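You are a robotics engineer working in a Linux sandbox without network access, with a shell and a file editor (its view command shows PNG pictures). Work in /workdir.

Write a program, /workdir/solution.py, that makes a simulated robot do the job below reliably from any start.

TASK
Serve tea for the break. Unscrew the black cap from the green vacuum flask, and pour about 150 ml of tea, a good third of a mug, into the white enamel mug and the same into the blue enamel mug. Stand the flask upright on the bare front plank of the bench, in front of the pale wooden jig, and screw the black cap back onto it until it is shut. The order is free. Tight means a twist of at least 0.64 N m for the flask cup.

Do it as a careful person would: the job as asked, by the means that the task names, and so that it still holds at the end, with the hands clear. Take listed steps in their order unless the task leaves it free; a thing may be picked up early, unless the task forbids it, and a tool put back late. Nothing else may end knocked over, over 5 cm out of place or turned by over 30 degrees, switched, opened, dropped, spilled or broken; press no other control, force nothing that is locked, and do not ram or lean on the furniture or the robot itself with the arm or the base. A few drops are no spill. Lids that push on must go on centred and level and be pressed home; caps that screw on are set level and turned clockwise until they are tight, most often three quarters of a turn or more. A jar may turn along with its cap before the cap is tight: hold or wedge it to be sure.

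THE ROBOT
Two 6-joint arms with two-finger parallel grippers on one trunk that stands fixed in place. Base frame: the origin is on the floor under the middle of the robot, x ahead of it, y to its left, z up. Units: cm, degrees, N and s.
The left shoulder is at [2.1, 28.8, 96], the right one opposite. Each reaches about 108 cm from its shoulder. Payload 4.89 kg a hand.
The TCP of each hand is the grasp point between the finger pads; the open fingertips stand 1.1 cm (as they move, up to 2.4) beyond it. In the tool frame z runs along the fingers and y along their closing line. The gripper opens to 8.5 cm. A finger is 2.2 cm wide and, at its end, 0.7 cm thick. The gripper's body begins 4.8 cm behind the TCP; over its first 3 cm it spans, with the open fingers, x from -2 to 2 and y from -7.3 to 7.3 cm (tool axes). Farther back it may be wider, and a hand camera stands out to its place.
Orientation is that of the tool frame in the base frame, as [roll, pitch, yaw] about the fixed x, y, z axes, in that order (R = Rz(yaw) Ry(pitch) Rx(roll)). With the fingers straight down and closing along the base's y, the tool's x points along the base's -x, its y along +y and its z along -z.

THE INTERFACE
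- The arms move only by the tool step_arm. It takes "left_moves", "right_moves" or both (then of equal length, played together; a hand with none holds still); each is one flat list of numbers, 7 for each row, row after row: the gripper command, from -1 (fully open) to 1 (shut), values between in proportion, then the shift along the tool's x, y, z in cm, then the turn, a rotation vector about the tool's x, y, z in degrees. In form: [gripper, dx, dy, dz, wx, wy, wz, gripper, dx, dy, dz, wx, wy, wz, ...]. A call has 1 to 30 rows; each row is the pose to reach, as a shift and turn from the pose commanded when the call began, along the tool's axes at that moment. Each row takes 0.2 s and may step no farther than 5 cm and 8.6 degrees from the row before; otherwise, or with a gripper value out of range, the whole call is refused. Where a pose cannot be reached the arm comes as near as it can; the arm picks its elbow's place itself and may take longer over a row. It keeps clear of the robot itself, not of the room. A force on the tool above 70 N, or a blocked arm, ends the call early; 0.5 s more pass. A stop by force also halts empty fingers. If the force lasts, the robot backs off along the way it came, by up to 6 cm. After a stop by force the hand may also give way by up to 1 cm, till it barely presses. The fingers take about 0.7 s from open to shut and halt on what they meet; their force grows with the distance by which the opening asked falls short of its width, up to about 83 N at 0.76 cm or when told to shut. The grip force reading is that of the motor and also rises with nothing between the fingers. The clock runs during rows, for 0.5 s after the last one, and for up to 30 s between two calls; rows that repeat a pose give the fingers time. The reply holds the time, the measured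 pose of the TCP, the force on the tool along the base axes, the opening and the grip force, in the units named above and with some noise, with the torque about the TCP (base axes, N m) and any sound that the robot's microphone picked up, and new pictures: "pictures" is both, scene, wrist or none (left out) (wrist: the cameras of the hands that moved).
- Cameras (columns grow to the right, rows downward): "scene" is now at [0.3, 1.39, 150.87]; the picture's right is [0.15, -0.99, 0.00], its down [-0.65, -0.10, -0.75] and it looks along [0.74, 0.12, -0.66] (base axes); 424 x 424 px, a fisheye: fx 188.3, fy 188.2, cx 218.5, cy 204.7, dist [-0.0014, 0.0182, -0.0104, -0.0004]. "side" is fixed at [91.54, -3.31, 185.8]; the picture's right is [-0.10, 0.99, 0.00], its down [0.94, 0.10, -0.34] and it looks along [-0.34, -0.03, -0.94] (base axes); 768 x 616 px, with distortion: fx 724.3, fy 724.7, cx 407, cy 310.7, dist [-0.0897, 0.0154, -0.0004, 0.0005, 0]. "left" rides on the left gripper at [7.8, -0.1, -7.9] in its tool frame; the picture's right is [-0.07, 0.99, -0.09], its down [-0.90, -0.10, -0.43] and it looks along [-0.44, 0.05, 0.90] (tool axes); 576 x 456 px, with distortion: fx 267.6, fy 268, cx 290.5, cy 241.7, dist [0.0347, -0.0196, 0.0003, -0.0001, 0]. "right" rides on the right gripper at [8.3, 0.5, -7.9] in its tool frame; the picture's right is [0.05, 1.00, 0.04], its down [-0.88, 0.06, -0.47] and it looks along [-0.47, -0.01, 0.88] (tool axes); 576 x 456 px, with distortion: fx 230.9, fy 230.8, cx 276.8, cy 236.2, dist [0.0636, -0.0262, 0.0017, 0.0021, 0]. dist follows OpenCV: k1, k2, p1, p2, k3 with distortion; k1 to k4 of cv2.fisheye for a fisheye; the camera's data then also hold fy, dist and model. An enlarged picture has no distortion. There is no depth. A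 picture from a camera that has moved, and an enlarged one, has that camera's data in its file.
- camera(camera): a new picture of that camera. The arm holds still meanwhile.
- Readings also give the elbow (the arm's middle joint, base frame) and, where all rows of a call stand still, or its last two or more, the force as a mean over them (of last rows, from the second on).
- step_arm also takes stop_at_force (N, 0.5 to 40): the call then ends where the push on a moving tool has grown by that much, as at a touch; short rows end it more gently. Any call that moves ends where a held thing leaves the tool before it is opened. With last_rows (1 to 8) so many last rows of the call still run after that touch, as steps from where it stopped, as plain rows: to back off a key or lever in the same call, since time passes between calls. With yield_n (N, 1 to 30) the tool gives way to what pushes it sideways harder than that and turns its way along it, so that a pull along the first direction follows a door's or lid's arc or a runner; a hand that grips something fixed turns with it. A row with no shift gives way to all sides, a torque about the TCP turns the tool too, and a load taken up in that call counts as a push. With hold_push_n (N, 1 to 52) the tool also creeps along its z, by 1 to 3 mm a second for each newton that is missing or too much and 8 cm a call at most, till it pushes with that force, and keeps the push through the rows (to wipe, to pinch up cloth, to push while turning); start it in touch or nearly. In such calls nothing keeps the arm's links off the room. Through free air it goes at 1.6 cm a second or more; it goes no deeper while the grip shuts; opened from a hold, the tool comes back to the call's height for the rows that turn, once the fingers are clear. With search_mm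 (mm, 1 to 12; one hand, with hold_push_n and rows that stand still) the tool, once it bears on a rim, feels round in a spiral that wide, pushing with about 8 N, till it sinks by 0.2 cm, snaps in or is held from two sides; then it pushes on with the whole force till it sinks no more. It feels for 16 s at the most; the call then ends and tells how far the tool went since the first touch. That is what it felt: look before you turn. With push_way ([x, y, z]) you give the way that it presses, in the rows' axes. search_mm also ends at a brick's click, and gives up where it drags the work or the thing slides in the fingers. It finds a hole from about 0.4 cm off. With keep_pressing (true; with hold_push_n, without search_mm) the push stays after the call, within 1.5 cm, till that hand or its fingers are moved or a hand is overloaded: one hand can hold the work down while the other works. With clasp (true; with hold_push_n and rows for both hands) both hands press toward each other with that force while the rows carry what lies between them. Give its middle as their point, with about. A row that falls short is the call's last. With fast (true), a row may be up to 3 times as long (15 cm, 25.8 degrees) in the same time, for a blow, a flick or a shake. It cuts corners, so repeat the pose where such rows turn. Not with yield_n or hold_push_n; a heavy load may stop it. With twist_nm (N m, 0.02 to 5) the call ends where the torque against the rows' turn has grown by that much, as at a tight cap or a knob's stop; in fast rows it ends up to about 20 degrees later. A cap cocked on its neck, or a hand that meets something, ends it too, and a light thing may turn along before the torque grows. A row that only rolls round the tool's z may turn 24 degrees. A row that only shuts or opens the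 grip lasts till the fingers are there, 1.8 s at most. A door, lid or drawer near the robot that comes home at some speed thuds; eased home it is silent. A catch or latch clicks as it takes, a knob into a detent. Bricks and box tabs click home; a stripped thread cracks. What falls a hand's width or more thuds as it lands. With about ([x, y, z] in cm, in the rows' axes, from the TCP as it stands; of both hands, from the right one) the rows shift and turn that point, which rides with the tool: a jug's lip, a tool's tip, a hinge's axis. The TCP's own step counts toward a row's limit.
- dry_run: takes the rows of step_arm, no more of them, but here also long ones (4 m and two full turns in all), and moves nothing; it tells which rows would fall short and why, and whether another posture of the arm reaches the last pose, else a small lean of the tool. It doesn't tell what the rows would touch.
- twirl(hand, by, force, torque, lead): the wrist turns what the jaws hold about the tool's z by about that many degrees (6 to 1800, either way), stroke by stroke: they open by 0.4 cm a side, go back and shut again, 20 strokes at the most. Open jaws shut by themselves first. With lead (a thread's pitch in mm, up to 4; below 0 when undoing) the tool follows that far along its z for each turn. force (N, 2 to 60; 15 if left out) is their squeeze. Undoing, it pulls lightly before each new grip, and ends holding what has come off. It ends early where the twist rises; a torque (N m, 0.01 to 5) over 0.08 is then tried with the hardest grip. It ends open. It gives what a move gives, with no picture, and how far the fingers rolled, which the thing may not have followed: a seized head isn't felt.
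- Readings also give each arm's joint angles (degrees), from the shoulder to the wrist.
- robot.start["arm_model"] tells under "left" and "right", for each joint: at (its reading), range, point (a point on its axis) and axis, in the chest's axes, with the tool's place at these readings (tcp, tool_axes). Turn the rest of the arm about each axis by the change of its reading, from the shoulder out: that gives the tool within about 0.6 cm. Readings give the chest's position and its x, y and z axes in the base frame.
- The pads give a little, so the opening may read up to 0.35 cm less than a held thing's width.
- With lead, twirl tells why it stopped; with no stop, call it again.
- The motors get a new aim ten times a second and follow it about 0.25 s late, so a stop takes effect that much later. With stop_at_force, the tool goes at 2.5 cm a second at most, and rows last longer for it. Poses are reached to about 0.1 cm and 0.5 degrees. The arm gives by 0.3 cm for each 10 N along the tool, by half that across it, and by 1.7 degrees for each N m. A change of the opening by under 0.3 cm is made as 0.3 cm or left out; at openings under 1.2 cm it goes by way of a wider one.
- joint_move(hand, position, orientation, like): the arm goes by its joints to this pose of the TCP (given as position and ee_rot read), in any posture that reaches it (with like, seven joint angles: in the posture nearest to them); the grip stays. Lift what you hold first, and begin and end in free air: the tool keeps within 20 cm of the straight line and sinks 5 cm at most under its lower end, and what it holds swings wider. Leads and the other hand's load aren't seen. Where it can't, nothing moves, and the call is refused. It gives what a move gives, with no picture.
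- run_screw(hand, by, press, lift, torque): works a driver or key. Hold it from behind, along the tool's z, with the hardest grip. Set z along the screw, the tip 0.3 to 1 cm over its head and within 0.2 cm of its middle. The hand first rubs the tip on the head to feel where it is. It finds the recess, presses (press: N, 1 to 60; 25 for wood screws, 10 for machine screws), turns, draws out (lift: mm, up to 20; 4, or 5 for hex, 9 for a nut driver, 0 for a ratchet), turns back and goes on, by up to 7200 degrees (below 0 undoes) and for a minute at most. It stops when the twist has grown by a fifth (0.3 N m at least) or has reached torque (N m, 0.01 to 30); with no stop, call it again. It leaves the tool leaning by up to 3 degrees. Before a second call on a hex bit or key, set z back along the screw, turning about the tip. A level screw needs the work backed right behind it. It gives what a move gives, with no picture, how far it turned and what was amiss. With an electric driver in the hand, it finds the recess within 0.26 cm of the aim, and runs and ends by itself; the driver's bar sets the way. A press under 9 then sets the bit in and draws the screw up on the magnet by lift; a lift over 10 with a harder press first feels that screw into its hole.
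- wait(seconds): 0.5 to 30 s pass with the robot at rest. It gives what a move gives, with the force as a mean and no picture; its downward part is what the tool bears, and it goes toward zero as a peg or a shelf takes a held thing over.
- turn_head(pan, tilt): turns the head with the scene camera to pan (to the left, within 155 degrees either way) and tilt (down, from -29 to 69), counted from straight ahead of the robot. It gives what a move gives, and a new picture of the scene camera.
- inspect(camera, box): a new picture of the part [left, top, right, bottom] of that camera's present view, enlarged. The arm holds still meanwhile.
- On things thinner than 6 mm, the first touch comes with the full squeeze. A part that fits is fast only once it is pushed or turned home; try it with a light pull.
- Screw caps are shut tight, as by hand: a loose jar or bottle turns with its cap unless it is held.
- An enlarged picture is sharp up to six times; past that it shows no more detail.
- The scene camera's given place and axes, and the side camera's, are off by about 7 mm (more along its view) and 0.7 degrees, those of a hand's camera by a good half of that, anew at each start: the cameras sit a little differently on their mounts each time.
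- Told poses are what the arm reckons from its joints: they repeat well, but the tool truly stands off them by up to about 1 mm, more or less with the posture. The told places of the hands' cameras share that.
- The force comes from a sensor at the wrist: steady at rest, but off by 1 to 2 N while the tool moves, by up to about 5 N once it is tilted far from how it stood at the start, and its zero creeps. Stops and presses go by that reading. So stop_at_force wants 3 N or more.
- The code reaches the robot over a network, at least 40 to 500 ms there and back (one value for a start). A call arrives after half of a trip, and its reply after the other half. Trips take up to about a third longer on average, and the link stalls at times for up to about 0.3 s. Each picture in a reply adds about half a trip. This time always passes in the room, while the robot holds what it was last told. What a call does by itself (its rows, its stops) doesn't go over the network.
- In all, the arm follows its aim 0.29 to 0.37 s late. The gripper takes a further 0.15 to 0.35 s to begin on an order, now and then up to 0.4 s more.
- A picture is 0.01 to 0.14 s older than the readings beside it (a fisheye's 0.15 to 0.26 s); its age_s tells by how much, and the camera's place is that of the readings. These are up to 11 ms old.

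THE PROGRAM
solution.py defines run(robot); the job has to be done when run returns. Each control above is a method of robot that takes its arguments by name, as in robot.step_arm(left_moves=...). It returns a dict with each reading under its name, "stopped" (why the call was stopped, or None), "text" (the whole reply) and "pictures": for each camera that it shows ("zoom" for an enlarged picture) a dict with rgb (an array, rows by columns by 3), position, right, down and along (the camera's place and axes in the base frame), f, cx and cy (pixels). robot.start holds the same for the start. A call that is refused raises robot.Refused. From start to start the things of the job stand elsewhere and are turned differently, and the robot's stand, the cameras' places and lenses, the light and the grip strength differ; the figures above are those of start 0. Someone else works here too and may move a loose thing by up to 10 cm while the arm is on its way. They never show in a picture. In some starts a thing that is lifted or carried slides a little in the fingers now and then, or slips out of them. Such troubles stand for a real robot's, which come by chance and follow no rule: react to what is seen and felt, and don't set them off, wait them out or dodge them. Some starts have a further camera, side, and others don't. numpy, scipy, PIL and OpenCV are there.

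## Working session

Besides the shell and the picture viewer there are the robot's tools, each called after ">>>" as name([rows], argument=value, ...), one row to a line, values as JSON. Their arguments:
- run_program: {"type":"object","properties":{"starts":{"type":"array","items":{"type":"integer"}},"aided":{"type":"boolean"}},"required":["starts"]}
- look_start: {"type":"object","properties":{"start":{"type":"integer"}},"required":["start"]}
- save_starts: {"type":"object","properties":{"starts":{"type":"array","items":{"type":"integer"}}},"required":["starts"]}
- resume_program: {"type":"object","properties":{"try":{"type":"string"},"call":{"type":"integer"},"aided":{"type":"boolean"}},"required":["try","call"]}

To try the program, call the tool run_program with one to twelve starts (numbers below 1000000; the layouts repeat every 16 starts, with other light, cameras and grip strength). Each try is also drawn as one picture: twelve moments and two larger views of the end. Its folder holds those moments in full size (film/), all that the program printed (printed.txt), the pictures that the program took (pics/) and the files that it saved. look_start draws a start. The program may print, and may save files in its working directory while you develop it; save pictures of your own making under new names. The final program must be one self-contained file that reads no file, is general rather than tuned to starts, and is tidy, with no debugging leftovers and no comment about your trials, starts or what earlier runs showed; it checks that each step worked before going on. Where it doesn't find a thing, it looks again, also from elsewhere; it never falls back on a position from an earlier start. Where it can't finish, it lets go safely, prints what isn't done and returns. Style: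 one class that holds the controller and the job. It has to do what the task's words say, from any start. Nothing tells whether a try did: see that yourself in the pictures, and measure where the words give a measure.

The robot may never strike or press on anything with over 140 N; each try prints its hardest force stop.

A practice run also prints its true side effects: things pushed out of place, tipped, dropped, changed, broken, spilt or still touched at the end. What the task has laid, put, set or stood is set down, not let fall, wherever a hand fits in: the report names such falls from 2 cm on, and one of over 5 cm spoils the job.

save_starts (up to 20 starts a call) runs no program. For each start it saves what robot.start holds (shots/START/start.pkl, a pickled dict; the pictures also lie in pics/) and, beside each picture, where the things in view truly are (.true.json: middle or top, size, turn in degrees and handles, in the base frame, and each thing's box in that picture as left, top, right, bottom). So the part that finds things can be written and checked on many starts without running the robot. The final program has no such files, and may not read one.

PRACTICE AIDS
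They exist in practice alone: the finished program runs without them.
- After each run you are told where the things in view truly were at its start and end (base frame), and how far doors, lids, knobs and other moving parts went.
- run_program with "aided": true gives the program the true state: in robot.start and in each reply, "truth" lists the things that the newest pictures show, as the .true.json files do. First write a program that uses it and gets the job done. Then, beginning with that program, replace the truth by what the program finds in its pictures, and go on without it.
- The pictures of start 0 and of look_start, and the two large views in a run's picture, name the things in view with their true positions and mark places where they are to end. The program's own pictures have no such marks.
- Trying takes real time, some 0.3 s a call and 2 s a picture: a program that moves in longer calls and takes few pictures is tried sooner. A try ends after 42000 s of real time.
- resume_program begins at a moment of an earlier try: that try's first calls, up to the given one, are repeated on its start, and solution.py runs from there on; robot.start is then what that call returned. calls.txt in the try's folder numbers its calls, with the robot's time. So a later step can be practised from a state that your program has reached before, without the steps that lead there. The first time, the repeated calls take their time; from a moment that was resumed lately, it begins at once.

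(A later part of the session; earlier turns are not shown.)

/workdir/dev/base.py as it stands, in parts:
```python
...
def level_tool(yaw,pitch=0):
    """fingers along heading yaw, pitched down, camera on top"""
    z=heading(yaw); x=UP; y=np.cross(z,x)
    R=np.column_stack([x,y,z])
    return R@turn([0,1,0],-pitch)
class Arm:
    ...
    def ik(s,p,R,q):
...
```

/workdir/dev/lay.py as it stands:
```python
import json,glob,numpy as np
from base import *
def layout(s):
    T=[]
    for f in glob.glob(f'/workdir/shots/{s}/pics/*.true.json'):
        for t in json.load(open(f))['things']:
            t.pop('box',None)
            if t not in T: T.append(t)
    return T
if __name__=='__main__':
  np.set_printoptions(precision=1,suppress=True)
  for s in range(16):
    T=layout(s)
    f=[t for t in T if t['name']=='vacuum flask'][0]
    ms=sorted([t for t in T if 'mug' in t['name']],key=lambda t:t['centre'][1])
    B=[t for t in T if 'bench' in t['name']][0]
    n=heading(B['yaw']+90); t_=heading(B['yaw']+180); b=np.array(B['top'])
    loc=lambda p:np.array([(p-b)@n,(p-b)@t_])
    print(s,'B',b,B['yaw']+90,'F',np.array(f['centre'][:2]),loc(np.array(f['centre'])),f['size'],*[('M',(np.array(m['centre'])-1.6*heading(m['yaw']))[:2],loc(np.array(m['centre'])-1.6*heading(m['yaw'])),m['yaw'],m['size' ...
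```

View /workdir/dev/m1.png

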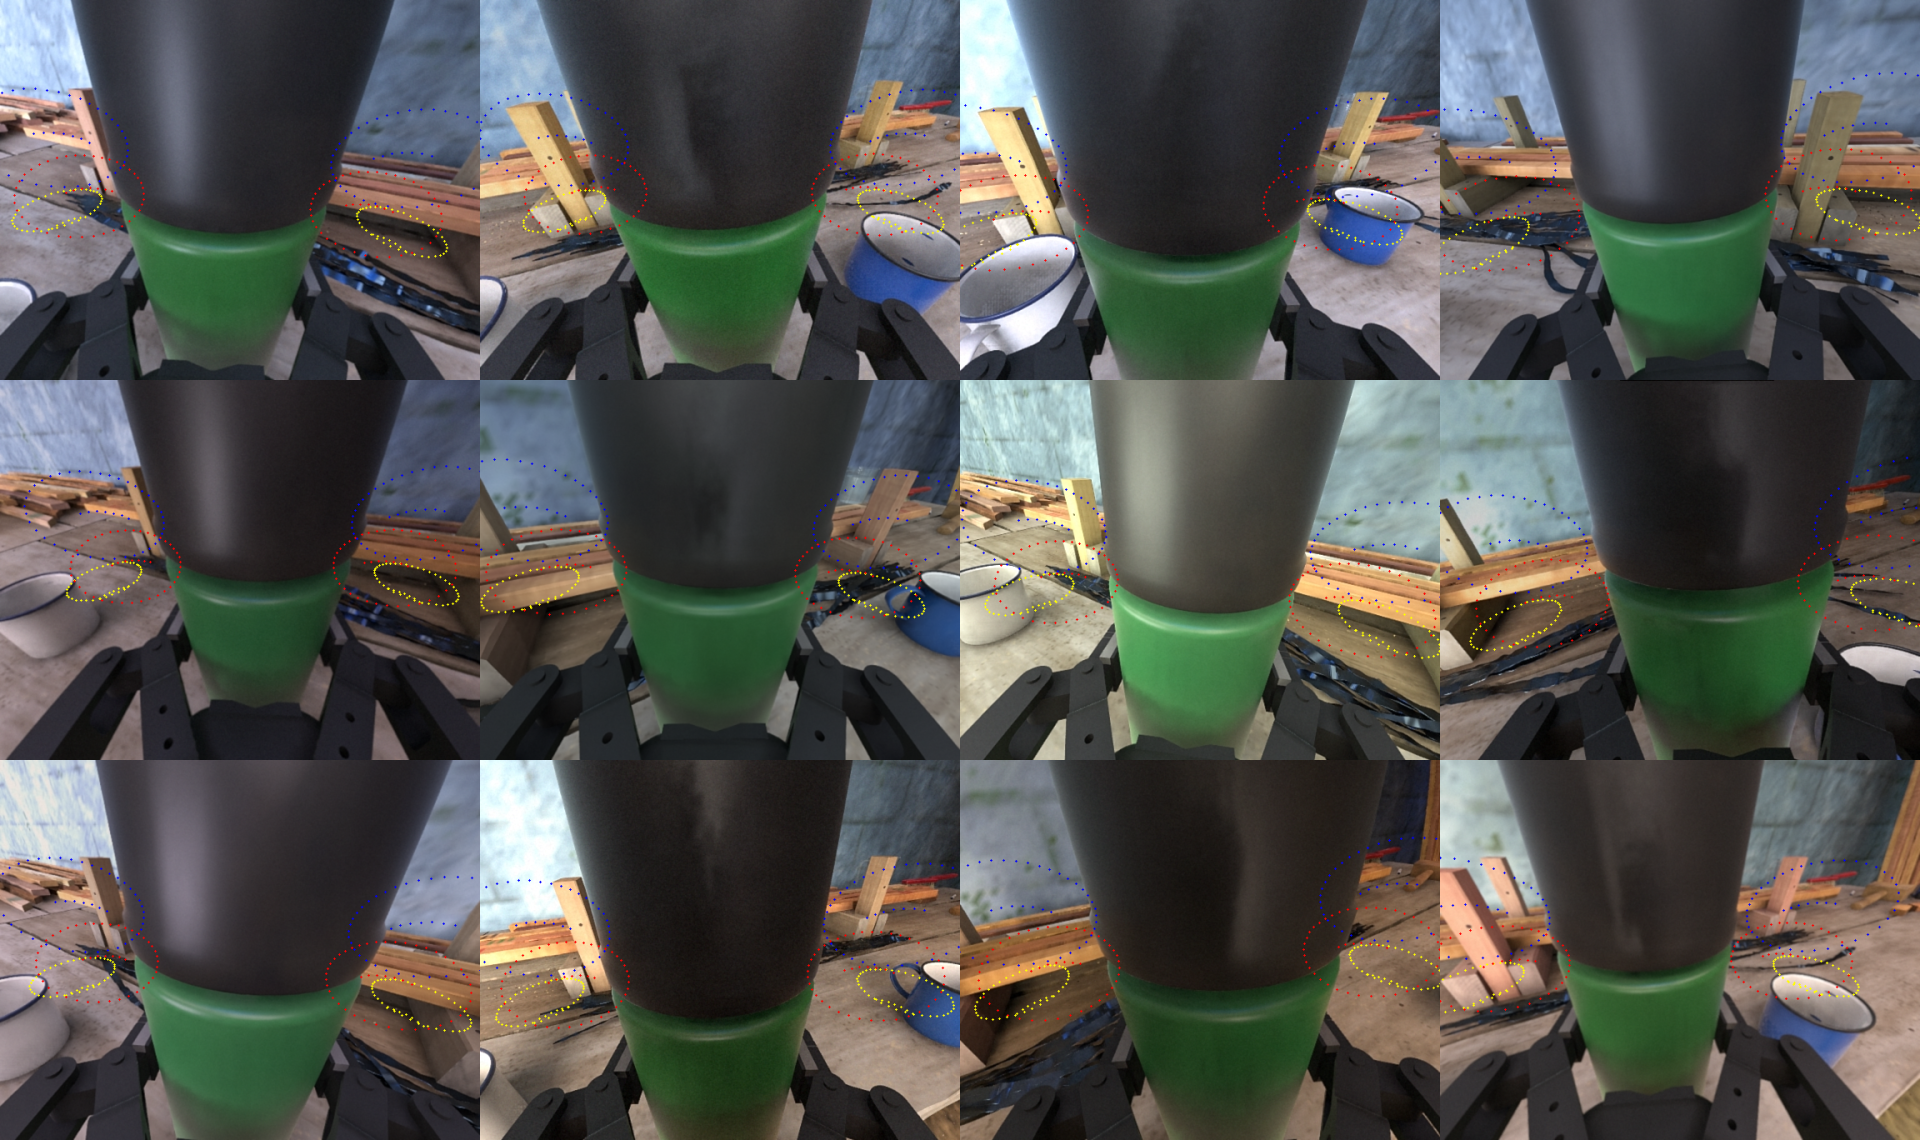

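```bash
cd /workdir/dev && cat > tea.py <<'E'
"""Serve tea: open the vacuum flask, pour two mugs, cap the flask and stand it on the plank.

One hand, the holder, grips the flask from the side and pours; the other, the capper, works
the cap from above. Units are cm, degrees, N, N m, s and ml. Poses are 4 x 4 matrices in the
base frame; a flask's pose has its origin in the middle of the foot and z along its axis.
"""
import math

import cv2
import numpy as np
from scipy import ndimage
from scipy.optimize import least_squares
from scipy.spatial import ConvexHull
from scipy.spatial.transform import Rotation

AHEAD, LEFT, UP = np.eye(3)
SIDE = {"left": 1, "right": -1}
OTHER = {"left": "right", "right": "left"}

# The arm: sideways offset of the wrist, its two links, and the stretch at a bent elbow.
WRIST_OFFSET, WRIST_LINK, TOOL_LENGTH, MAX_STRETCH = 13.4, 10.0, 24.2, 80.0

# The flask's parts as (height, radius) rings about its axis, and the mug.
BODY = [(1.35, 3.72), (18.9, 3.72), (19.35, 3.4)]
NECK = [(15.0, 2.6), (25.3, 2.6)]
CAP = [(19.85, 3.65), (26.5, 3.65)]
LIP_HEIGHT, LIP_RADIUS = NECK[1]
FOOT_RADIUS, CAP_SEAT = 3.8, CAP[0][0]
MUG_HEIGHT, MUG_DEPTH, RIM_RADIUS, WALL_RADIUS = 8.0, 7.6, 4.3, 4.05
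PLANK_THICKNESS = 2.8

# How the job is done.
SERVING, ENOUGH = 150.0, 130.0
TIGHT, TIGHTENING = 0.64, 1.1
GRIP_HEIGHT, GRIP_PITCH, CAP_GRIP_HEIGHT = 13.0, 5.0, 23.0
HOVER, MUG_ROOM = 1.6, 14.0
LOOK_TILT, LOOK_TURN, DRY_TILT, MAX_TILT = 32.0, 28.0, 66.0, 108.0


# ---------------------------------------------------------------- geometry

def heading(angle):
    return np.array([math.cos(math.radians(angle)), math.sin(math.radians(angle)), 0.0])


def bearing(vector):
    return math.degrees(math.atan2(vector[1], vector[0]))


def circle(count):
    return np.array([heading(360 * k / count) for k in range(count)])


def shift(vector):
    pose = np.eye(4)
    pose[:3, 3] = vector
    return pose


def turn(axis, angle):
    pose = np.eye(4)
    pose[:3, :3] = Rotation.from_rotvec(np.radians(angle) * axis).as_matrix()
    return pose


def place(pose):
    return pose[:3, 3]


def rotvec(pose):
    return np.degrees(Rotation.from_matrix(pose[:3, :3]).as_rotvec())


def pointing(pitch):
    """A tool whose fingers point ahead and down by pitch, with its camera on top."""
    return turn(LEFT, 90 + pitch) @ turn(UP, 180)


def apart(point, start, end=None):
    """Level distance of a point from another one, or from a stretch."""
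    offset = (point - start)[:2]
    if end is not None:
        way = (end - start)[:2]
        offset = offset - way * np.clip(offset @ way / (way @ way + 1e-9), 0, 1)
    return float(np.linalg.norm(offset))


def eased(steps):
    """Shares of a way that start and end softly and never grow by over 1 / steps."""
    count = max(1, math.ceil(steps * math.pi / 2))
    return (1 - np.cos(np.linspace(0, math.pi, count + 1)[1:])) / 2


def glide(start, end, stride=4.0):
    """Poses on the straight way between two poses."""
    way, twist = place(end) - place(start), rotvec(np.linalg.inv(start) @ end)
    steps = max(np.linalg.norm(way) / stride, np.linalg.norm(twist) / 7.5)
    return [shift(way * share) @ start @ turn(twist, share) for share in eased(steps)]


def pour_pose(mug, toward, tilt):
    """The flask tilted toward a mug: its foot skims the bench and its lip ends over the middle.

    While nearly upright it is also turned about its axis, so that the holder's camera sees the mug.
    """
    cos, sin = heading(tilt)[:2]
    height = max(MUG_HEIGHT + 1.5 + 5 * max(cos, 0),
                 HOVER + LIP_HEIGHT * cos + (FOOT_RADIUS - LIP_RADIUS) * sin)
    short = 0.3 + (MUG_ROOM - LIP_RADIUS) * max(0, 1 - tilt / 60) ** 2
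    look = LOOK_TURN * np.interp(tilt, [LOOK_TILT, DRY_TILT], [1, 0])
    return (shift(mug) @ turn(UP, toward) @ shift([-short, 0, height]) @ turn(LEFT, tilt)
            @ shift([-LIP_RADIUS, 0, -LIP_HEIGHT]) @ turn(UP, -np.sign(toward) * (90 - look)))


# ---------------------------------------------------------------- vision

def camera_axes(picture):
    return np.array([picture["right"], picture["down"], picture["along"]])


def project(picture, points):
    seen = (points - picture["position"]) @ camera_axes(picture).T
    x, y = (seen[..., k] / np.maximum(seen[..., 2], 1e-3) for k in (0, 1))
    k = picture.get("dist")
    if picture.get("model") == "fisheye":
        radius = np.hypot(x, y) + 1e-9
        angle = np.arctan(radius)
        scale = angle * np.polyval([*k[3::-1], 1], angle ** 2) / radius
        x, y = x * scale, y * scale
    elif k is not None:
        square = x * x + y * y
        scale = np.polyval([k[4], k[1], k[0], 1], np.minimum(square, 3))
        x, y = (x * scale + 2 * k[2] * x * y + k[3] * (square + 2 * x * x),
                y * scale + 2 * k[3] * x * y + k[2] * (square + 2 * y * y))
    return np.stack([picture["f"] * x + picture["cx"],
                     picture.get("fy", picture["f"]) * y + picture["cy"]], -1)


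def unproject(picture, pixels):
    """Pixels as points on the camera's undistorted plane at distance 1."""
    lens = np.array([[picture["f"], 0, picture["cx"]],
                     [0, picture.get("fy", picture["f"]), picture["cy"]], [0, 0, 1.0]])
    model = cv2.fisheye if picture.get("model") == "fisheye" else cv2
    dist = np.asarray(picture.get("dist", np.zeros(5)), float)
    return model.undistortPoints(np.ascontiguousarray(pixels[:, None]), lens, dist)[:, 0]


def sample(image, pixels):
    """The image at a grid of pixels; not a number outside it."""
    pixels = np.clip(pixels, -9, 9999).astype(np.float32)
    return cv2.remap(image.astype(np.float32), pixels[..., 0], pixels[..., 1], cv2.INTER_LINEAR,
                     borderValue=(math.nan,) * 3)


def shade(picture, points):
    """Log brightness at a grid of points in the room."""
    return np.log(sample(picture["rgb"][..., :2].mean(2), project(picture, points)) + 12)


def green_outline(picture):
    """Outline of the largest green patch, on the camera's plane, or None."""
    rgb = cv2.GaussianBlur(picture["rgb"].astype(np.float32), (0, 0), 0.8)
    green = (rgb[..., 1] - np.maximum(rgb[..., 0], rgb[..., 2])) / (rgb[..., 1] + 10)
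    labels, count = ndimage.label(ndimage.binary_opening(green > 0.2, iterations=2))
    sizes = np.bincount(labels.ravel())[1:]
    if not count or sizes.max() < 150:
        return None
    core = labels == sizes.argmax() + 1
    patches = ndimage.binary_opening(green > 0.35 * np.median(green[core]), iterations=2)
    labels = ndimage.label(cv2.morphologyEx(np.uint8(patches), cv2.MORPH_CLOSE, np.ones((5, 5))))[0]
    patch = np.uint8(labels == np.bincount(labels[core]).argmax())
    contours = cv2.findContours(patch, cv2.RETR_EXTERNAL, cv2.CHAIN_APPROX_NONE)[0]
    pixels = max(contours, key=len)[:, 0].astype(float)
    outward = ndimage.gaussian_filter1d(pixels, 4, axis=0, order=1, mode="wrap")[:, ::-1] * [-1, 1]
    outward /= np.linalg.norm(outward, axis=1, keepdims=True) + 1e-9
    steps = np.arange(-1.5, 2.5 + 0.012 * math.sqrt(patch.sum()), 0.25)
    colours = sample(rgb, pixels[:, None] + steps[:, None] * outward[:, None])
    jumps = np.linalg.norm(colours[:, 4:] - colours[:, :-4], axis=2)
    pixels = (pixels + steps[2 + jumps.argmax(1), None] * outward)[np.isfinite(jumps).all(1)]
    return unproject(picture, pixels[::1 + len(pixels) // 300]) if len(pixels) > 30 else None


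def outline_gaps(picture, outline, flask, cap_lift):
    """Pixels by which an outline lies outside the flask's green; cap_lift is None without cap."""
    def outside(rings, lift=0.0):
        points = np.concatenate([circle(36) * radius + UP * (h + lift) for h, radius in rings])
        seen = (points @ flask[:3, :3].T + place(flask) - picture["position"]) @ camera_axes(picture).T
        sides = ConvexHull(seen[:, :2] / np.maximum(seen[:, 2:], 0.3)).equations
        return (outline @ sides[:, :2].T + sides[:, 2]).max(1) * picture["f"]

    gaps = np.minimum(outside(BODY), outside(NECK))
    return gaps if cap_lift is None else np.maximum(gaps, -outside(CAP, cap_lift))


def robust_fit(gaps, guess, tolerance):
    """The values that close most of the gaps, and the share of gaps that they close."""
    values = least_squares(gaps, guess, loss="cauchy", f_scale=3 * tolerance, max_nfev=15).x
    fit = least_squares(gaps, values, loss="cauchy", f_scale=tolerance / 2, max_nfev=25)
    return fit.x, np.mean(np.abs(fit.fun) < tolerance)


def find_flask(picture, cap_lift):
    """The foot of the flask where it stands upright in the picture, or None."""
    outline = green_outline(picture)
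    if outline is None:
        return None
    rays = np.c_[outline, np.ones(len(outline))] @ camera_axes(picture)
    right, left = np.percentile([bearing(ray) for ray in rays], [5, 95])
    distance = BODY[0][1] / heading((left - right) / 2)[1]
    slope = np.max(rays[:, 2] / np.linalg.norm(rays[:, :2], axis=1))
    top = picture["position"] + distance * (heading((left + right) / 2) + slope * UP)
    guess = top - UP * (LIP_HEIGHT if cap_lift is None else BODY[2][0])
    change, share = robust_fit(
        lambda change: outline_gaps(picture, outline, shift(guess + change), cap_lift), np.zeros(3), 2)
    return guess + change if share > 0.5 else None


def find_held_flask(picture, flask, cap_lift):
    """The pose to which a held flask has slid and swivelled between the pads, or None."""
    def slid(values):
        return (flask @ shift(values[:3] + UP * GRIP_HEIGHT) @ turn(LEFT, values[3])
                @ shift(-UP * GRIP_HEIGHT))

    def gaps(values):
        return outline_gaps(picture, outline, slid(values), cap_lift)

    outline = green_outline(picture)
    if outline is None:
        return None
    guesses = [np.array([0, 0, -drop, 0]) for drop in np.arange(0, 10, 0.5)]
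    values, share = robust_fit(gaps, min(guesses, key=lambda g: np.log1p(gaps(g) ** 2 / 25).sum()), 2)
    return slid(values) if share > 0.3 else None


def find_rims(picture, middle, reach):
    """Likely middles of mug rims (dark rings, white within) at the height of middle, best first."""
    cell, border = 0.15, 34
    x, y = np.mgrid[-reach - 5:reach + 5:cell, -reach - 5:reach + 5:cell]
    points = middle + np.stack([x, y, 0 * x], -1)
    top, size = shade(picture, points), len(x) - 2 * border

    def beside(offset):
        row, column = border + np.round(offset[:2] / cell).astype(int)
        return top[row:row + size, column:column + size]

    score = 0
    for way in circle(40):
        ring = np.minimum(beside(way * (RIM_RADIUS - 0.08)), beside(way * (RIM_RADIUS + 0.08)))
        for weight, radius in ((0.6, RIM_RADIUS - 0.45), (0.4, RIM_RADIUS + 0.45)):
            score += weight / 40 * np.nan_to_num(np.clip((beside(way * radius) - ring) / 0.35, -0.3, 1))
    peaks = np.argwhere((score == ndimage.maximum_filter(score, 140)) & (score > 0.42))
    return sorted(((score[i, j], points[i + border, j + border]) for i, j in peaks), key=lambda p: -p[0])


def fit_rim(picture, middle):
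    """The exact middle of a rim that lies near the given one."""
    ways, radii = circle(90), RIM_RADIUS + np.arange(-0.8, 0.81, 0.05)
    spokes = ndimage.gaussian_filter1d(shade(picture, middle + ways[:, None] * radii[:, None]), 1.2)
    darkness = np.nan_to_num(np.minimum(spokes[:, :-12], spokes[:, 12:]) - spokes[:, 6:-6])
    ring = (ways * radii[6 + darkness.argmax(1), None])[darkness.max(1) > 0.12, :2]

    def gaps(values):
        return np.r_[np.linalg.norm(ring - values[:2], axis=1) - RIM_RADIUS - values[2], values[2]]

    values = robust_fit(gaps, np.zeros(3), 0.1)[0]
    return middle + [values[0], values[1], 0]


def tea_volume(picture, rim):
    """The tea in a mug, from where its far wall turns from white to brown; 0 if none shows."""
    away = bearing(rim - picture["position"])
    ways, depths = np.array([heading(away + a) for a in range(-30, 31, 2)]), np.arange(0.3, 7.6, 0.05)
    points = rim + ways[:, None] * WALL_RADIUS - depths[:, None] * UP
    sights = picture["position"] - points
    crossings = points + sights * (depths / sights[..., 2])[..., None]
    wall = sample(picture["rgb"], project(picture, points))
    wall[np.linalg.norm(crossings - rim, axis=2) > WALL_RADIUS] = math.nan
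    wall = ndimage.gaussian_filter1d(wall, 1, axis=1)
    brown = (wall[..., 0] - wall[..., 2]) / (wall[..., 0] + wall[..., 2] + 10)
    levels = []
    for browning, blue in zip(np.nan_to_num(brown[:, 10:] - brown[:, :-10]), wall[..., 2]):
        if browning.max() > 0.12:
            drop = np.nan_to_num(blue[3:-7] - blue[7:-3]) * (browning > browning.max() / 2)
            levels.append(MUG_DEPTH - depths[5 + drop.argmax()])
    return math.pi * WALL_RADIUS ** 2 * np.median(levels) if len(levels) > 8 else 0.0


def find_front_edge(picture, foot):
    """A point on the front edge of the plank on which foot stands, and the way inward from it."""
    depth, along = np.mgrid[-34:-1:0.25, -45:45:1.0]
    underside = foot - UP * PLANK_THICKNESS
    options = []
    for angle in np.arange(-20, 20.1, 0.5):
        strip = shade(picture, underside + depth[..., None] * heading(angle)
                      + along[..., None] * heading(angle + 90))
        jumps = np.nan_to_num(np.clip(strip[4:] - strip[:-4], 0, 1)).mean(1)
        options.append((jumps.max(), angle, depth[2 + jumps.argmax(), 0]))
    jump, angle, offset = max(options)
    return (foot + offset * heading(angle), heading(angle)) if jump > 0.25 else None


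# ---------------------------------------------------------------- controller and job

class TeaServer:
    def __init__(self, robot):
        self.robot = robot
        self.now = robot.start
        self.grip = {"left": -1, "right": -1}
        chest = np.array(self.now["chest axes"]).T
        self.bases = {hand: self.now["chest position"] + chest @ self.now["arm_model"][hand]["point"][0]
                      for hand in SIDE}
        self.holder = self.capper = None
        self.camera_error = None            # of the holder's camera, in its tool's axes
        self.foot = None                    # where the flask last stood
        self.mugs = {}                      # the middles of their feet, under "left" and "right"
        self.edge = self.inward = None      # the plank's front edge
        self.hold = None                    # the holder's pose in the frame of the held flask
        self.leaning = None                 # pour_pose's arguments while the flask is tilted
        self.cap_lift = 0.0                 # of the cap above its seat; None while it is off
        self.cap_hold = None                # the capper's height over the foot of the held cap
        self.todo = ["unscrew the cap", "fill the left mug", "fill the right mug",
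                     "screw the cap on tight", "stand the flask on the plank"]

    # ------------------------------------------------------------ arms

    def call(self, control, **arguments):
        self.now = getattr(self.robot, control)(**arguments)
        return self.now["stopped"]

    def tool(self, hand):
        pose = shift(self.now[f"{hand}_position"])
        pose[:3, :3] = Rotation.from_euler("xyz", self.now[f"{hand}_ee_rot"], degrees=True).as_matrix()
        return pose

    def follow(self, hand, poses, **options):
        """Take the tool through the poses; returns why it stopped early, if it did."""
        for first in range(0, len(poses), 30):
            steps = np.linalg.inv(self.tool(hand) if not first else poses[first - 1]) @ poses[first:first + 30]
            rows = [float(v) for step in steps for v in (self.grip[hand], *place(step), *rotvec(step))]
            if self.call("step_arm", **{f"{hand}_moves": rows}, **options):
                return self.now["stopped"]
        return None

    def move(self, hand, pose, stride=4.0):
        """Go straight to a pose in free air, and make sure of being there."""
        for _ in range(3):
            stopped = self.follow(hand, glide(self.tool(hand), pose, stride))
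            if stopped:
                raise RuntimeError(f"the {hand} hand was stopped: {stopped}")
            if np.linalg.norm(place(self.tool(hand)) - place(pose)) < 0.5:
                return
        raise RuntimeError(f"the {hand} hand cannot reach its aim")

    def lower(self, hand, free, feel, force=4):
        """Sink by free, then gently by up to feel; tells whether something bore the hand."""
        for depth, stride in ((free, 0.5), (feel, 0.15)):
            if depth > 0:
                start = self.tool(hand)
                drops = np.linspace(0, depth, math.ceil(depth / stride) + 1)[1:]
                if self.follow(hand, [shift(-UP * drop) @ start for drop in drops], stop_at_force=force):
                    return True
        return False

    def set_grip(self, hand, grip):
        self.grip[hand] = grip
        self.follow(hand, [self.tool(hand)])

    def grips(self, hand):
        """Whether the shut fingers have something as wide as the flask or its cap between them."""
        return 6.2 < self.now[f"{hand}_opening"] < 8.0

    def reaches(self, hand, pose):
        """Whether the arm takes this pose with its elbow and its wrist well bent."""
        fingers = pose[:3, 2]
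        wrist = place(pose) - TOOL_LENGTH * fingers - self.bases[hand]
        swing = math.degrees(math.asin(WRIST_OFFSET / max(WRIST_OFFSET, np.linalg.norm(wrist[:2]))))
        across = heading(bearing(wrist) + SIDE[hand] * swing + 90)
        link = np.cross(fingers, across) * (1 if fingers[2] > -0.9 else -1)
        bend = np.linalg.norm(link)
        return bend > 0.33 and np.linalg.norm(np.cross(wrist + WRIST_LINK * link / bend, across)) < MAX_STRETCH

    # ------------------------------------------------------------ looking

    def zoom(self, scene, point, half):
        """An enlarged part of the scene picture."""
        u, v = np.clip(project(scene, point), half, len(scene["rgb"]) - half)
        box = [int(u - half), int(v - half), int(u + half), int(v + half)]
        return self.robot.inspect(camera="scene", box=box)["pictures"]["zoom"]

    def survey(self):
        """Find the flask, the plank's edge and both mugs with the head's camera."""
        for pan, tilt in ((0, 38), (15, 45), (-15, 30)):
            self.call("turn_head", pan=pan, tilt=tilt)
            scene = self.now["pictures"]["scene"]
            wide = self.zoom(scene, np.add(scene["position"], scene["along"]), 120)
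            foot = find_flask(wide, self.cap_lift)
            if foot is not None:
                foot = find_flask(self.zoom(scene, foot + UP * GRIP_HEIGHT, 36), self.cap_lift)
            edge = None if foot is None else find_front_edge(wide, foot)
            if edge is None:
                continue
            self.foot, (self.edge, self.inward) = foot, edge
            rims, mugs = [], []
            for y in (-48, -16, 16, 48):
                middle = self.on_plank(14, y) + UP * MUG_HEIGHT
                rims += find_rims(self.zoom(scene, middle, 45), middle, 18)
            for _, rim in sorted(rims, key=lambda found: -found[0]):
                if self.depth(rim) > 0 and all(apart(rim, mug) > 11 for mug in mugs):
                    mugs.append(rim - UP * MUG_HEIGHT)
            if len(mugs) >= 2:
                self.mugs = dict(zip(("right", "left"), sorted(mugs[:2], key=lambda mug: mug[1])))
                return
        raise RuntimeError("the flask and the two mugs are not all to be seen")

    def snapshot(self):
        """A new picture of the holder's camera, with its place corrected."""
        picture = dict(self.robot.camera(camera=self.holder)["pictures"][self.holder])
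        error = np.zeros(3) if self.camera_error is None else self.camera_error
        picture["position"] = picture["position"] + self.tool(self.holder)[:3, :3] @ error
        return picture

    def watch_mugs(self, picture):
        """Renew the places of the mugs that this picture shows from near by; returns their names."""
        seen = []
        for name, mug in self.mugs.items():
            if apart(mug, picture["position"]) < 42:
                rims = [rim for _, rim in find_rims(picture, mug + UP * MUG_HEIGHT, 12)
                        if apart(rim, mug) < apart(rim, self.mugs[OTHER[name]])]
                if rims:
                    self.mugs[name] = fit_rim(picture, rims[0]) - UP * MUG_HEIGHT
                    seen.append(name)
        return seen

    def sight_flask(self):
        """Renew the place of the standing flask by the holder's camera; returns by how much."""
        picture = self.snapshot()
        foot = find_flask(picture, self.cap_lift)
        if foot is None:
            return math.inf
        change, self.foot = apart(foot, self.foot), foot
        for point in (self.edge, *self.mugs.values()):
            point[2] = foot[2]
        self.watch_mugs(picture)
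        return change

    def calibrate(self):
        """Learn how the holder's camera sits, from where it sees the flask with the hand swung."""
        axes, feet = [], []
        for swing, roll in ((-18, 20), (0, -20), (18, 20), (0, 0)):
            self.move(self.holder, self.facing(self.foot) @ turn(UP, swing)
                      @ shift([-7.5, 0, GRIP_HEIGHT + 2]) @ pointing(GRIP_PITCH) @ turn(UP, roll))
            axes.append(np.c_[np.eye(3), -self.tool(self.holder)[:3, :3]])
            feet.append(find_flask(self.snapshot(), self.cap_lift))
            if feet[-1] is None or apart(feet[-1], self.foot) > 1.5:
                return
        values, scatter = np.linalg.lstsq(np.vstack(axes), np.hstack(feet), rcond=None)[:2]
        if scatter[0] < 0.2:
            self.camera_error = values[3:]

    def still_held(self, picture):
        """Whether the flask sits in the fingers as before; if not, its new seat is noted."""
        expected = self.flask()
        seen = find_held_flask(picture, expected, self.cap_lift)
        if seen is None:
            self.hold = None
            return False
        ends = np.array([[0, 0, GRIP_HEIGHT, 1], [0, 0, LIP_HEIGHT, 1]]).T
        if np.linalg.norm((seen - expected) @ ends, axis=0).max() < 0.6 and self.grips(self.holder):
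            return True
        self.hold = np.linalg.inv(seen) @ self.tool(self.holder)
        return False

    # ------------------------------------------------------------ planning

    def flask(self):
        return self.tool(self.holder) @ np.linalg.inv(self.hold)

    def depth(self, point):
        """How far a point lies behind the plank's front edge."""
        return (point - self.edge) @ self.inward

    def on_plank(self, depth, y):
        along = np.cross(UP, self.inward)
        point = self.edge + depth * self.inward
        return point + along * (y - point[1]) / along[1]

    def room(self, start, end=None):
        return min(apart(mug, start, end) for mug in self.mugs.values())

    def facing(self, foot):
        """An upright flask with its x along the way that the holder's fingers best point."""
        return shift(foot) @ turn(UP, 0.8 * bearing(foot - self.bases[self.holder]))

    def holder_reaches(self, flask):
        return self.reaches(self.holder, flask @ shift(UP * GRIP_HEIGHT) @ pointing(GRIP_PITCH))

    def passes_mugs(self, start, end):
        """Whether the flask can skim the bench from start to end without nearing a mug."""
        return all(apart(mug, start, end) > min(MUG_ROOM - 1, apart(mug, start) - 0.3)
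                   for mug in self.mugs.values())

    def best_spot(self, cost):
        """The least cost of the places on and just before the plank, and that place."""
        spots = [self.on_plank(depth, y) for depth in range(-6, 15) for y in range(-76, 77, 2)]
        return min(((cost(spot), spot) for spot in spots), key=lambda option: option[0])

    def flask_spot(self, start, for_capping):
        """Cost and place to stand the flask, or to hold it within the capper's reach."""
        def cost(spot):
            usable = (self.reaches(self.capper, self.over(spot, CAP_GRIP_HEIGHT + 8)) if for_capping
                      else self.depth(spot) > 7.5)
            if not (usable and self.room(spot) > MUG_ROOM - 1 and self.holder_reaches(self.facing(spot))):
                return math.inf
            return (max(0, 10 - self.depth(spot)) + max(0, MUG_ROOM + 3 - self.room(spot))
                    + 0.05 * apart(spot, start) + (0 if self.passes_mugs(start, spot) else 20))

        return self.best_spot(cost)

    def cap_spot(self):
        """Cost and place to rest the cap: on the capper's side, out of the pouring's way."""
        def cost(spot):
            beyond = SIDE[self.capper] * (spot - self.mugs[self.capper])[1]
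            if self.depth(spot) < 6 or beyond < 19 or not self.reaches(self.capper, self.over(spot, 31)):
                return math.inf
            return max(0, 10 - self.depth(spot)) + 0.1 * abs(beyond - 24)

        return self.best_spot(cost)

    def pour_way(self, name, start):
        """Cost and heading in which to tilt the flask, from between the mugs, toward this one."""
        mug, other = self.mugs[name], self.mugs[OTHER[name]]

        def cost(toward):
            poses = [pour_pose(mug, toward, tilt) for tilt in (0, LOOK_TILT, DRY_TILT, 100)]
            stand, tail = place(poses[0]), place(poses[-1])
            hand = (mug + tail) / 2
            room = min(apart(other, stand, tail), apart(other, hand, hand - 30 * poses[-1][:3, 0]))
            if room < MUG_ROOM - 1.5 or self.depth(tail) > 26 or not all(map(self.holder_reaches, poses)):
                return math.inf
            askew = bearing(poses[1][:3, 0]) - bearing(self.facing(stand)[:3, 0])
            return (max(0, 6 - self.depth(stand)) + max(0, MUG_ROOM + 1 - room) + (askew / 30) ** 2
                    + (0 if self.passes_mugs(start, stand) else 20))

        return min((cost(toward), toward) for toward in SIDE[name] * np.arange(30, 151, 3))

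    @staticmethod
    def chosen(option, what):
        cost, choice = option
        if cost == math.inf:
            raise RuntimeError(f"there is no reachable {what}")
        return choice

    def choose_hands(self):
        """Give the flask to the hand for which capping and both pours come easier."""
        costs = {}
        for self.holder, self.capper in OTHER.items():
            cost, spot = self.flask_spot(self.foot, for_capping=True)
            costs[self.holder] = (cost + self.cap_spot()[0]
                                  + sum(self.pour_way(name, spot)[0] for name in self.mugs))
        self.holder = self.chosen(min((cost, hand) for hand, cost in costs.items()), "way to do the job")
        self.capper = OTHER[self.holder]

    # ------------------------------------------------------------ the flask

    def take_flask(self):
        """Near the standing flask in steps, looking at each, and grip it."""
        steps = (18, 7.5, 0)
        step = 0
        for _ in range(16):
            grasp = shift([-steps[step], 0, GRIP_HEIGHT + steps[step] / 6]) @ pointing(GRIP_PITCH)
            self.move(self.holder, self.facing(self.foot) @ grasp, 1.5 if step == 2 else 4)
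            change = self.sight_flask()
            if step == 1 and change < 2 and self.camera_error is None:
                self.calibrate()
            elif change > (4, 2, 0.7)[step]:
                self.move(self.holder, self.tool(self.holder) @ shift(UP * (steps[step] - steps[0])))
                step = 0
                if change == math.inf:
                    self.look_around()
            elif step < 2:
                step += 1
            else:
                self.set_grip(self.holder, 1)
                if self.grips(self.holder):
                    foot = place(np.linalg.inv(self.tool(self.holder)) @ shift(self.foot)) * [1, 0, 1]
                    self.hold = pointing(GRIP_PITCH) @ shift(-foot)
                    return
                self.set_grip(self.holder, -1)
                step = 0
        raise RuntimeError("the flask could not be gripped")

    def look_around(self):
        """Take the empty holder out of the head's view and find everything anew."""
        self.move(self.holder, shift(UP * 10) @ self.tool(self.holder))
        self.move(self.holder, shift([52, 55 * SIDE[self.holder], self.foot[2] + 25]) @ pointing(GRIP_PITCH))
        self.survey()

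    def guide(self, flasks):
        """Take the flask through these poses, then look; returns the picture if it is still well held."""
        stopped = self.follow(self.holder, [flask @ self.hold for flask in flasks])
        picture = self.snapshot()
        return picture if self.still_held(picture) and not stopped else None

    def carry(self, goal):
        """Carry the upright flask just above the bench, or over the mugs where they are in the way."""
        start = self.flask()
        height = HOVER if self.passes_mugs(place(start), place(goal)) else MUG_HEIGHT + 3
        lifted, arrived = (shift(UP * (self.foot[2] + height - pose[2, 3])) @ pose for pose in (start, goal))
        if start[2, 3] < lifted[2, 3] - 0.5 and not self.guide(glide(start, lifted, height / 3)):
            return None
        picture = self.guide(glide(self.flask(), arrived, 3))
        if picture:
            self.watch_mugs(picture)
        return picture

    def lean(self, mug, toward, tilt):
        """Tilt the flask along its pouring path."""
        before = math.degrees(math.acos(min(1, self.flask()[2, 2])))
        self.leaning = (mug, toward) if tilt else None
        path = glide(self.flask(), pour_pose(mug, toward, before), 1.5)
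        path += [pour_pose(mug, toward, before + (tilt - before) * share)
                 for share in eased(abs(tilt - before) / 6)]
        return self.guide(path)

    def set_down(self):
        """Lower the held flask until the bench bears it."""
        return self.lower(self.holder, self.flask()[2, 3] - self.foot[2] - 0.5, 1.3)

    def bring(self, for_capping):
        """Stand the flask, still held, on a fitting place; tells whether it stayed well held."""
        if self.leaning and not self.lean(*self.leaning, 0):
            return False
        spot = self.chosen(self.flask_spot(place(self.flask()), for_capping), "place for the flask")
        if not self.carry(self.facing(spot)):
            return False
        return self.set_down() or for_capping

    def stand_flask(self):
        """Stand the flask on the plank, let go and draw back."""
        for _ in range(4):
            if self.hold is None or self.bring(for_capping=False):
                break
        else:
            raise RuntimeError("the flask could not be stood on the plank")
        self.foot = np.r_[place(self.tool(self.holder))[:2], self.foot[2]]
        self.hold = self.leaning = None
        self.set_grip(self.holder, -1)
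        self.move(self.holder, self.tool(self.holder) @ shift(UP * -14), 2)

    def regrip(self):
        self.stand_flask()
        self.take_flask()

    def present(self):
        """Hold the flask upright where the capper reaches it."""
        for _ in range(5):
            if self.bring(for_capping=True):
                return
            self.regrip()
        raise RuntimeError("the flask keeps slipping")

    # ------------------------------------------------------------ the cap

    @staticmethod
    def over(point, height, angle=180):
        """The capper pointing down at this height over a point."""
        return shift(point + UP * height) @ turn(UP, angle) @ pointing(90)

    def uncap(self):
        """Unscrew the cap and rest it on the plank, still held."""
        self.present()
        foot, angle = place(self.flask()), bearing(-self.flask()[:3, 0])
        for height in (16, 6):
            self.move(self.capper, self.over(foot - AHEAD * (height - 6), CAP_GRIP_HEIGHT + height, angle))
        if self.lower(self.capper, 6, 0, force=8):
            raise RuntimeError("the fingers do not go over the cap")
        self.set_grip(self.capper, 1)
        for _ in range(3):
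            if "come off" in (self.call("twirl", hand=self.capper, by=-900, force=60, torque=3, lead=-3) or ""):
                break
        else:
            raise RuntimeError("the cap does not come off")
        self.cap_lift, self.cap_hold = None, CAP_GRIP_HEIGHT - CAP_SEAT
        self.move(self.capper, shift(UP * 7) @ self.tool(self.capper), 1.2)
        self.rest_cap()
        self.todo.remove("unscrew the cap")

    def rest_cap(self):
        spot, start = self.chosen(self.cap_spot(), "place for the cap"), self.tool(self.capper)
        angle = bearing(start[:3, 0])
        self.move(self.capper, self.over(spot, start[2, 3] - spot[2], angle), 3)
        self.move(self.capper, self.over(spot, self.cap_hold + 3, angle), 3)
        if not (self.lower(self.capper, 2.3, 1.5) and self.grips(self.capper)):
            raise RuntimeError("the cap is lost")
        self.cap_hold = self.tool(self.capper)[2, 3] - spot[2]

    def recap(self):
        """Set the cap level on the neck and screw it tight."""
        self.present()
        foot, start = place(self.flask()), self.tool(self.capper)
        above = self.over(foot, LIP_HEIGHT + 2 + self.cap_hold, bearing(start[:3, 0]))
        self.move(self.capper, shift(UP * (above[2, 3] - start[2, 3])) @ start, 3)
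        self.move(self.capper, above, 3)
        self.move(self.capper, above)
        self.lower(self.capper, LIP_HEIGHT - CAP_SEAT + 0.4, 2)
        self.call("twirl", hand=self.capper, by=900, force=60, torque=TIGHTENING, lead=3)
        self.cap_lift, self.cap_hold = 0.0, None
        self.set_grip(self.capper, -1)
        self.move(self.capper, shift(UP * 7) @ self.tool(self.capper), 2)
        self.move(self.capper, shift([-20, 15 * SIDE[self.capper], 5]) @ self.tool(self.capper))
        self.todo.remove("screw the cap on tight")

    # ------------------------------------------------------------ pouring

    def face_mug(self, name):
        """Lean the flask to where the holder's camera looks into the mug; returns that picture."""
        for _ in range(10):
            mug = self.mugs[name]
            if self.leaning and apart(mug, self.leaning[0]) < 2.5:
                picture = self.lean(mug, self.leaning[1], LOOK_TILT)
                if picture and name not in self.watch_mugs(picture):
                    self.stand_flask()
                    self.look_around()
                    self.take_flask()
                elif picture and apart(self.mugs[name], self.leaning[0]) < 2.5:
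                    return picture
            elif self.leaning:
                picture = self.lean(*self.leaning, 0)
            else:
                start = place(self.flask())
                toward = self.chosen(self.pour_way(name, start), f"way to pour into the {name} mug")
                stand = pour_pose(mug, toward, 0)
                distance = apart(start, place(stand))
                halt = 9 / distance if distance > 14 else 0
                picture = self.carry(shift((start - place(stand)) * halt) @ stand)
                if picture and not halt:
                    self.leaning = (mug, toward)
            if not picture:
                self.regrip()
        raise RuntimeError(f"the flask could not be brought to the {name} mug")

    def weigh(self):
        """The time, and the holder's load in ml of tea from a zero that lasts while it rests."""
        self.follow(self.holder, [self.tool(self.holder)])
        return self.now["clock"], -self.now[f"{self.holder}_mean force"][2] / 0.00981

    def dose(self, amount):
        return 0

    def serve(self, name):
        """Pour into a mug, and top it up until the level is seen to be right."""
        poured = 0.0
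        for _ in range(5):
            picture = self.face_mug(name)
            volume = tea_volume(picture, self.mugs[name] + UP * MUG_HEIGHT) or poured
            if volume > ENOUGH:
                print(f"The {name} mug holds about {volume:.0f} ml.")
                self.todo.remove(f"fill the {name} mug")
                return
            if self.lean(self.mugs[name], self.leaning[1], DRY_TILT):
                poured = volume + self.dose(SERVING - volume)
                if self.lean(*self.leaning, DRY_TILT):
                    continue
            self.regrip()
        raise RuntimeError(f"the {name} mug does not fill")

    # ------------------------------------------------------------ the job

    def do_job(self):
        for hand in SIDE:
            self.move(hand, self.over(np.array([45, 35 * SIDE[hand], 0]), 130))
        self.survey()
        self.choose_hands()
        ready = shift([min(55, self.foot[0] - 21), self.foot[1] + 10 * SIDE[self.holder], self.foot[2] + 24])
        self.call("joint_move", hand=self.holder, position=place(ready).tolist(),
                  orientation=[180, GRIP_PITCH - 90, 0], like=[10, 20, 0, 110, 40, -80, 0])
        self.take_flask()
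        self.uncap()
        for name in (self.holder, self.capper):
            self.serve(name)
        self.recap()
        self.stand_flask()
        self.todo.remove("stand the flask on the plank")

    def run(self):
        try:
            self.do_job()
        except (RuntimeError, self.robot.Refused) as error:
            print(f"Giving up: {error}.")
        print(f"Not done: {', '.join(self.todo)}." if self.todo else "Tea is served.")


def run(robot):
    TeaServer(robot).run()
E
cat > p1.py <<'E'
import pickle,time
from lay import layout
import base
from tea import *
np.set_printoptions(precision=1,suppress=True)
print(pointing(5)[:3,:3]-base.level_tool(0,5), Rotation.from_matrix(pointing(5)[:3,:3]).as_euler('xyz',degrees=True))
class R: pass
def setup(s):
    r=R(); r.start=pickle.load(open(f'/workdir/shots/{s}/start.pkl','rb'))
    T=layout(s); S=TeaServer(r)
    f=[t for t in T if t['name']=='vacuum flask'][0]; zb=f['foot_top_z'][0]
    ms=sorted([np.array([*t['centre'][:2],zb])-1.6*heading(t['yaw']) for t in T if 'mug' in t['name']],key=lambda m:m[1])
    B=[t for t in T if 'bench' in t['name']][0]
    S.inward=heading(B['yaw']+90); S.edge=np.array(B['top'])-13.9*S.inward; S.foot=np.array([*f['centre'][:2],zb]); S.mugs=dict(zip(('right','left'),ms))
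    return S,r
if __name__=='__main__':
  for s in range(16):
    S,r=setup(s)
    t=time.time()
    try: S.choose_hands()
    except RuntimeError as e: print(s,e); continue
    c,w=S.flask_spot(S.foot,True); cc,cs=S.cap_spot()
    print(s,S.holder,'%.1fs'%(time.time()-t),'work %.1f'%c,w[:2],'d%.0f r%.1f'%(S.depth(w),S.room(w)),'cap %.1f'%cc,cs[:2])
    A={h:base.Arm(r.start['arm_model'][h],r.start['chest position'],r.start['chest axes']) for h in SIDE}
    P=S.over(w,31); print('     capper',A[S.capper].ik(P[:3,3],P[:3,:3],A[S.capper].at))
    for n in (S.holder,S.capper):
        c,tw=S.pour_way(n,w); q=[10,20,110,40,-80,0]; out=[]
        for th in (0,32,66,100):
            P=pour_pose(S.mugs[n],tw,th)@shift(UP*13)@pointing(5); q=A[S.holder].ik(P[:3,3],P[:3,:3],q); out.append(q[2:].round().astype(int))
        w=place(pour_pose(S.mugs[n],tw,0))
        print('    ',n,'%.1f'%c,tw,'d%.0f'%S.depth(w),*out)
E
python3 p1.py
```

```text
[[ 0.  0.  0.]
 [ 0.  0.  0.]
 [ 0.  0. -0.]] [180. -85.   0.]
0 left 0.9s work 0.2 [79.4 -6. ] d12 r17.0 cap 0.0 [ 79.3 -58. ]
     capper [16.7 49.6 28.2 77.8 90.  16.7]
     left 2.0 81 d6 [  61   17 -147    8] [  62   -4 -134   49] [  91   44 -104   67] [  93   45 -103  100]
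     right 0.0 -99 d9 [ 61  21 -85   0] [ 41  -7 -95 -28] [  40   17 -129  -64] [  40   18 -130 -101]
1 left 1.0s work 9.6 [68.9 12. ] d2 r15.8 cap 0.0 [ 77.6 -26. ]
     capper [31.4 52.4 23.9 76.3 90.  31.4]
     left 0.0 54 d6 [114  47 -81  -1] [105  22 -70  23] [107  52 -33  63] [108  54 -32 101]
     right 0.0 -84 d8 [105  42 -77  -1] [ 93  18 -89 -30] [  93   45 -126  -65] [  93   46 -127 -101]
2 left 0.9s work 4.8 [79.1 -4. ] d6 r17.3 cap 0.0 [ 81.4 -42. ]
     capper [18.1 51.5 24.2 75.7 90.  18.1]
     left 0.0 48 d11 [ 84  32 -86   0] [ 72   7 -76  25] [ 76  35 -41  64] [ 77  37 -40 101]
     right 0.0 -90 d16 [ 60  20 -80  -1] [ 40  -7 -91 -29] [  42   18 -124  -65] [  42   19 -125 -101]
3 left 1.0s work 0.4 [78.5 -4. ] d10 r17.3 cap 0.0 [ 78.5 -44. ]
     capper [18.2 50.1 26.6 76.7 90.  18.2]
     left 0.0 54 d13 [ 98  38 -83  -1] [ 87  14 -73  24] [ 91  42 -37  63] [ 91  45 -36 101]
     right 0.0 -90 d16 [ 68  24 -83  -1] [ 50  -3 -94 -28] [  50   22 -128  -65] [  50   23 -129 -101]
4 right 0.8s work 6.0 [80.2  8. ] d6 r16.2 cap 1.0 [87.4 48. ]
     capper [15.2 50.  25.6 75.7 90.  15.2]
     right 0.0 -60 d8 [108  42 -80  -1] [ 97  17 -70  22] [100  46 -33  63] [101  49 -32 101]
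     left 0.0 93 d9 [ 65  22 -83  -1] [ 46  -5 -93 -29] [  47   20 -127  -65] [  47   21 -128 -101]
5 left 0.9s work 0.2 [ 83.1 -12. ] d14 r17.3 cap 0.0 [ 83.3 -52. ]
     capper [11.9 52.2 23.9 76.1 90.  11.9]
     left 2.3 87 d6 [  67   19 -150    9] [  68   -2 -136   50] [  97   47 -106   67] [  98   48 -105  100]
     right 0.0 -96 d9 [ 70  26 -84  -1] [ 53  -1 -94 -28] [  53   24 -128  -64] [  52   25 -129 -101]
6 right 0.8s work 6.8 [78.9  4. ] d4 r18.0 cap 0.0 [86.6 44. ]
     capper [18.1 51.  25.4 76.4 90.  18.1]
     right 0.0 -54 d7 [ 96  38 -87   0] [ 86  14 -77  25] [ 91  43 -41  64] [ 91  45 -40 101]
     left 0.0 90 d12 [ 62  21 -83  -1] [ 43  -6 -93 -29] [  43   19 -127  -65] [  43   20 -128 -101]
7 there is no reachable way to do the job
8 right 0.9s work 8.4 [79.9  6. ] d3 r16.9 cap 0.2 [88.6 38. ]
     capper [16.5 50.7 26.4 77.2 90.  16.6]
     right 0.9 -90 d6 [  91   35 -124    3] [  88   14 -111   37] [105  51 -75  66] [105  52 -74 100]
     left 0.0 87 d16 [ 53  17 -81  -1] [ 29 -13 -92 -29] [  31   12 -125  -65] [  31   14 -126 -101]
9 right 0.8s work 6.6 [74.9 -2. ] d4 r18.0 cap 0.0 [85.4 40. ]
     capper [23.1 50.1 25.9 76.  90.  23.1]
     right 0.0 -63 d6 [116  46 -81  -1] [106  20 -70  22] [109  51 -32  63] [110  53 -31 101]
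     left 0.0 90 d7 [ 85  32 -81  -1] [ 71   7 -93 -29] [  71   32 -128  -65] [  71   34 -128 -101]
10 right 0.8s work 4.7 [82. 10.] d9 r13.5 cap 0.1 [81.1 46. ]
     capper [13.5 51.3 25.5 76.8 90.  13.5]
     right 8.8 -57 d-2 [  82   31 -121    3] [  78   10 -109   36] [ 94  46 -74  65] [ 95  47 -73 100]
     left 3.0 117 d12 [ 54  16 -51  -4] [ 42  -8 -63 -39] [ 61  29 -95 -66] [  62   30  -96 -100]
11 right 0.9s work 11.1 [73.8 -4. ] d0 r17.5 cap 0.1 [87. 32.]
     capper [24.8 50.1 27.  77.1 90.  24.7]
     right 0.8 -84 d6 [  97   37 -122    3] [  94   17 -108   36] [110  53 -72  65] [110  54 -71 100]
     left 0.0 84 d12 [ 80  30 -80  -1] [ 65   5 -91 -29] [  65   30 -126  -65] [  65   31 -127 -101]
12 left 0.9s work 4.6 [76.5  0. ] d7 r16.3 cap 0.0 [ 79.8 -40. ]
     capper [21.4 50.2 27.1 77.3 90.  21.4]
     left 0.1 66 d6 [ 106   43 -101    1] [ 99  20 -88  29] [108  52 -51  64] [108  53 -49 101]
     right 0.0 -90 d7 [ 88  34 -82  -1] [ 74   9 -94 -28] [  73   34 -129  -64] [  73   35 -130 -101]
13 left 0.9s work 4.4 [78.2 -4. ] d7 r16.7 cap 0.0 [ 86.2 -44. ]
     capper [18.3 49.6 27.2 76.8 90.  18.3]
     left 0.0 66 d12 [110  44 -79  -1] [ 99  18 -69  22] [102  47 -32  63] [103  50 -31 101]
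     right 0.0 -93 d11 [ 73  26 -80  -1] [ 57   0 -91 -29] [  58   26 -125  -65] [  58   27 -126 -101]
14 right 1.0s work 1.5 [75.8 -2. ] d9 r17.5 cap 0.1 [76.5 36. ]
     capper [22.9 51.5 25.4 76.9 90.  22.9]
     right 0.0 -57 d9 [109  45 -82  -1] [ 99  19 -71  23] [102  49 -34  63] [103  51 -33 101]
     left 0.0 87 d20 [ 74  28 -79  -1] [ 59   2 -90 -30] [  60   28 -125  -65] [  60   29 -126 -101]
15 left 0.9s work 0.4 [81. -8.] d11 r17.7 cap 0.1 [ 78.6 -48. ]
     capper [15. 51. 26. 77. 90. 15.]
     left 0.0 51 d7 [ 95  38 -96   1] [ 87  15 -85  28] [ 94  45 -48  64] [ 95  47 -47 101]
     right 0.0 -93 d17 [ 55  18 -82  -1] [ 32 -11 -92 -29] [  33   14 -126  -65] [  33   15 -127 -101]
```

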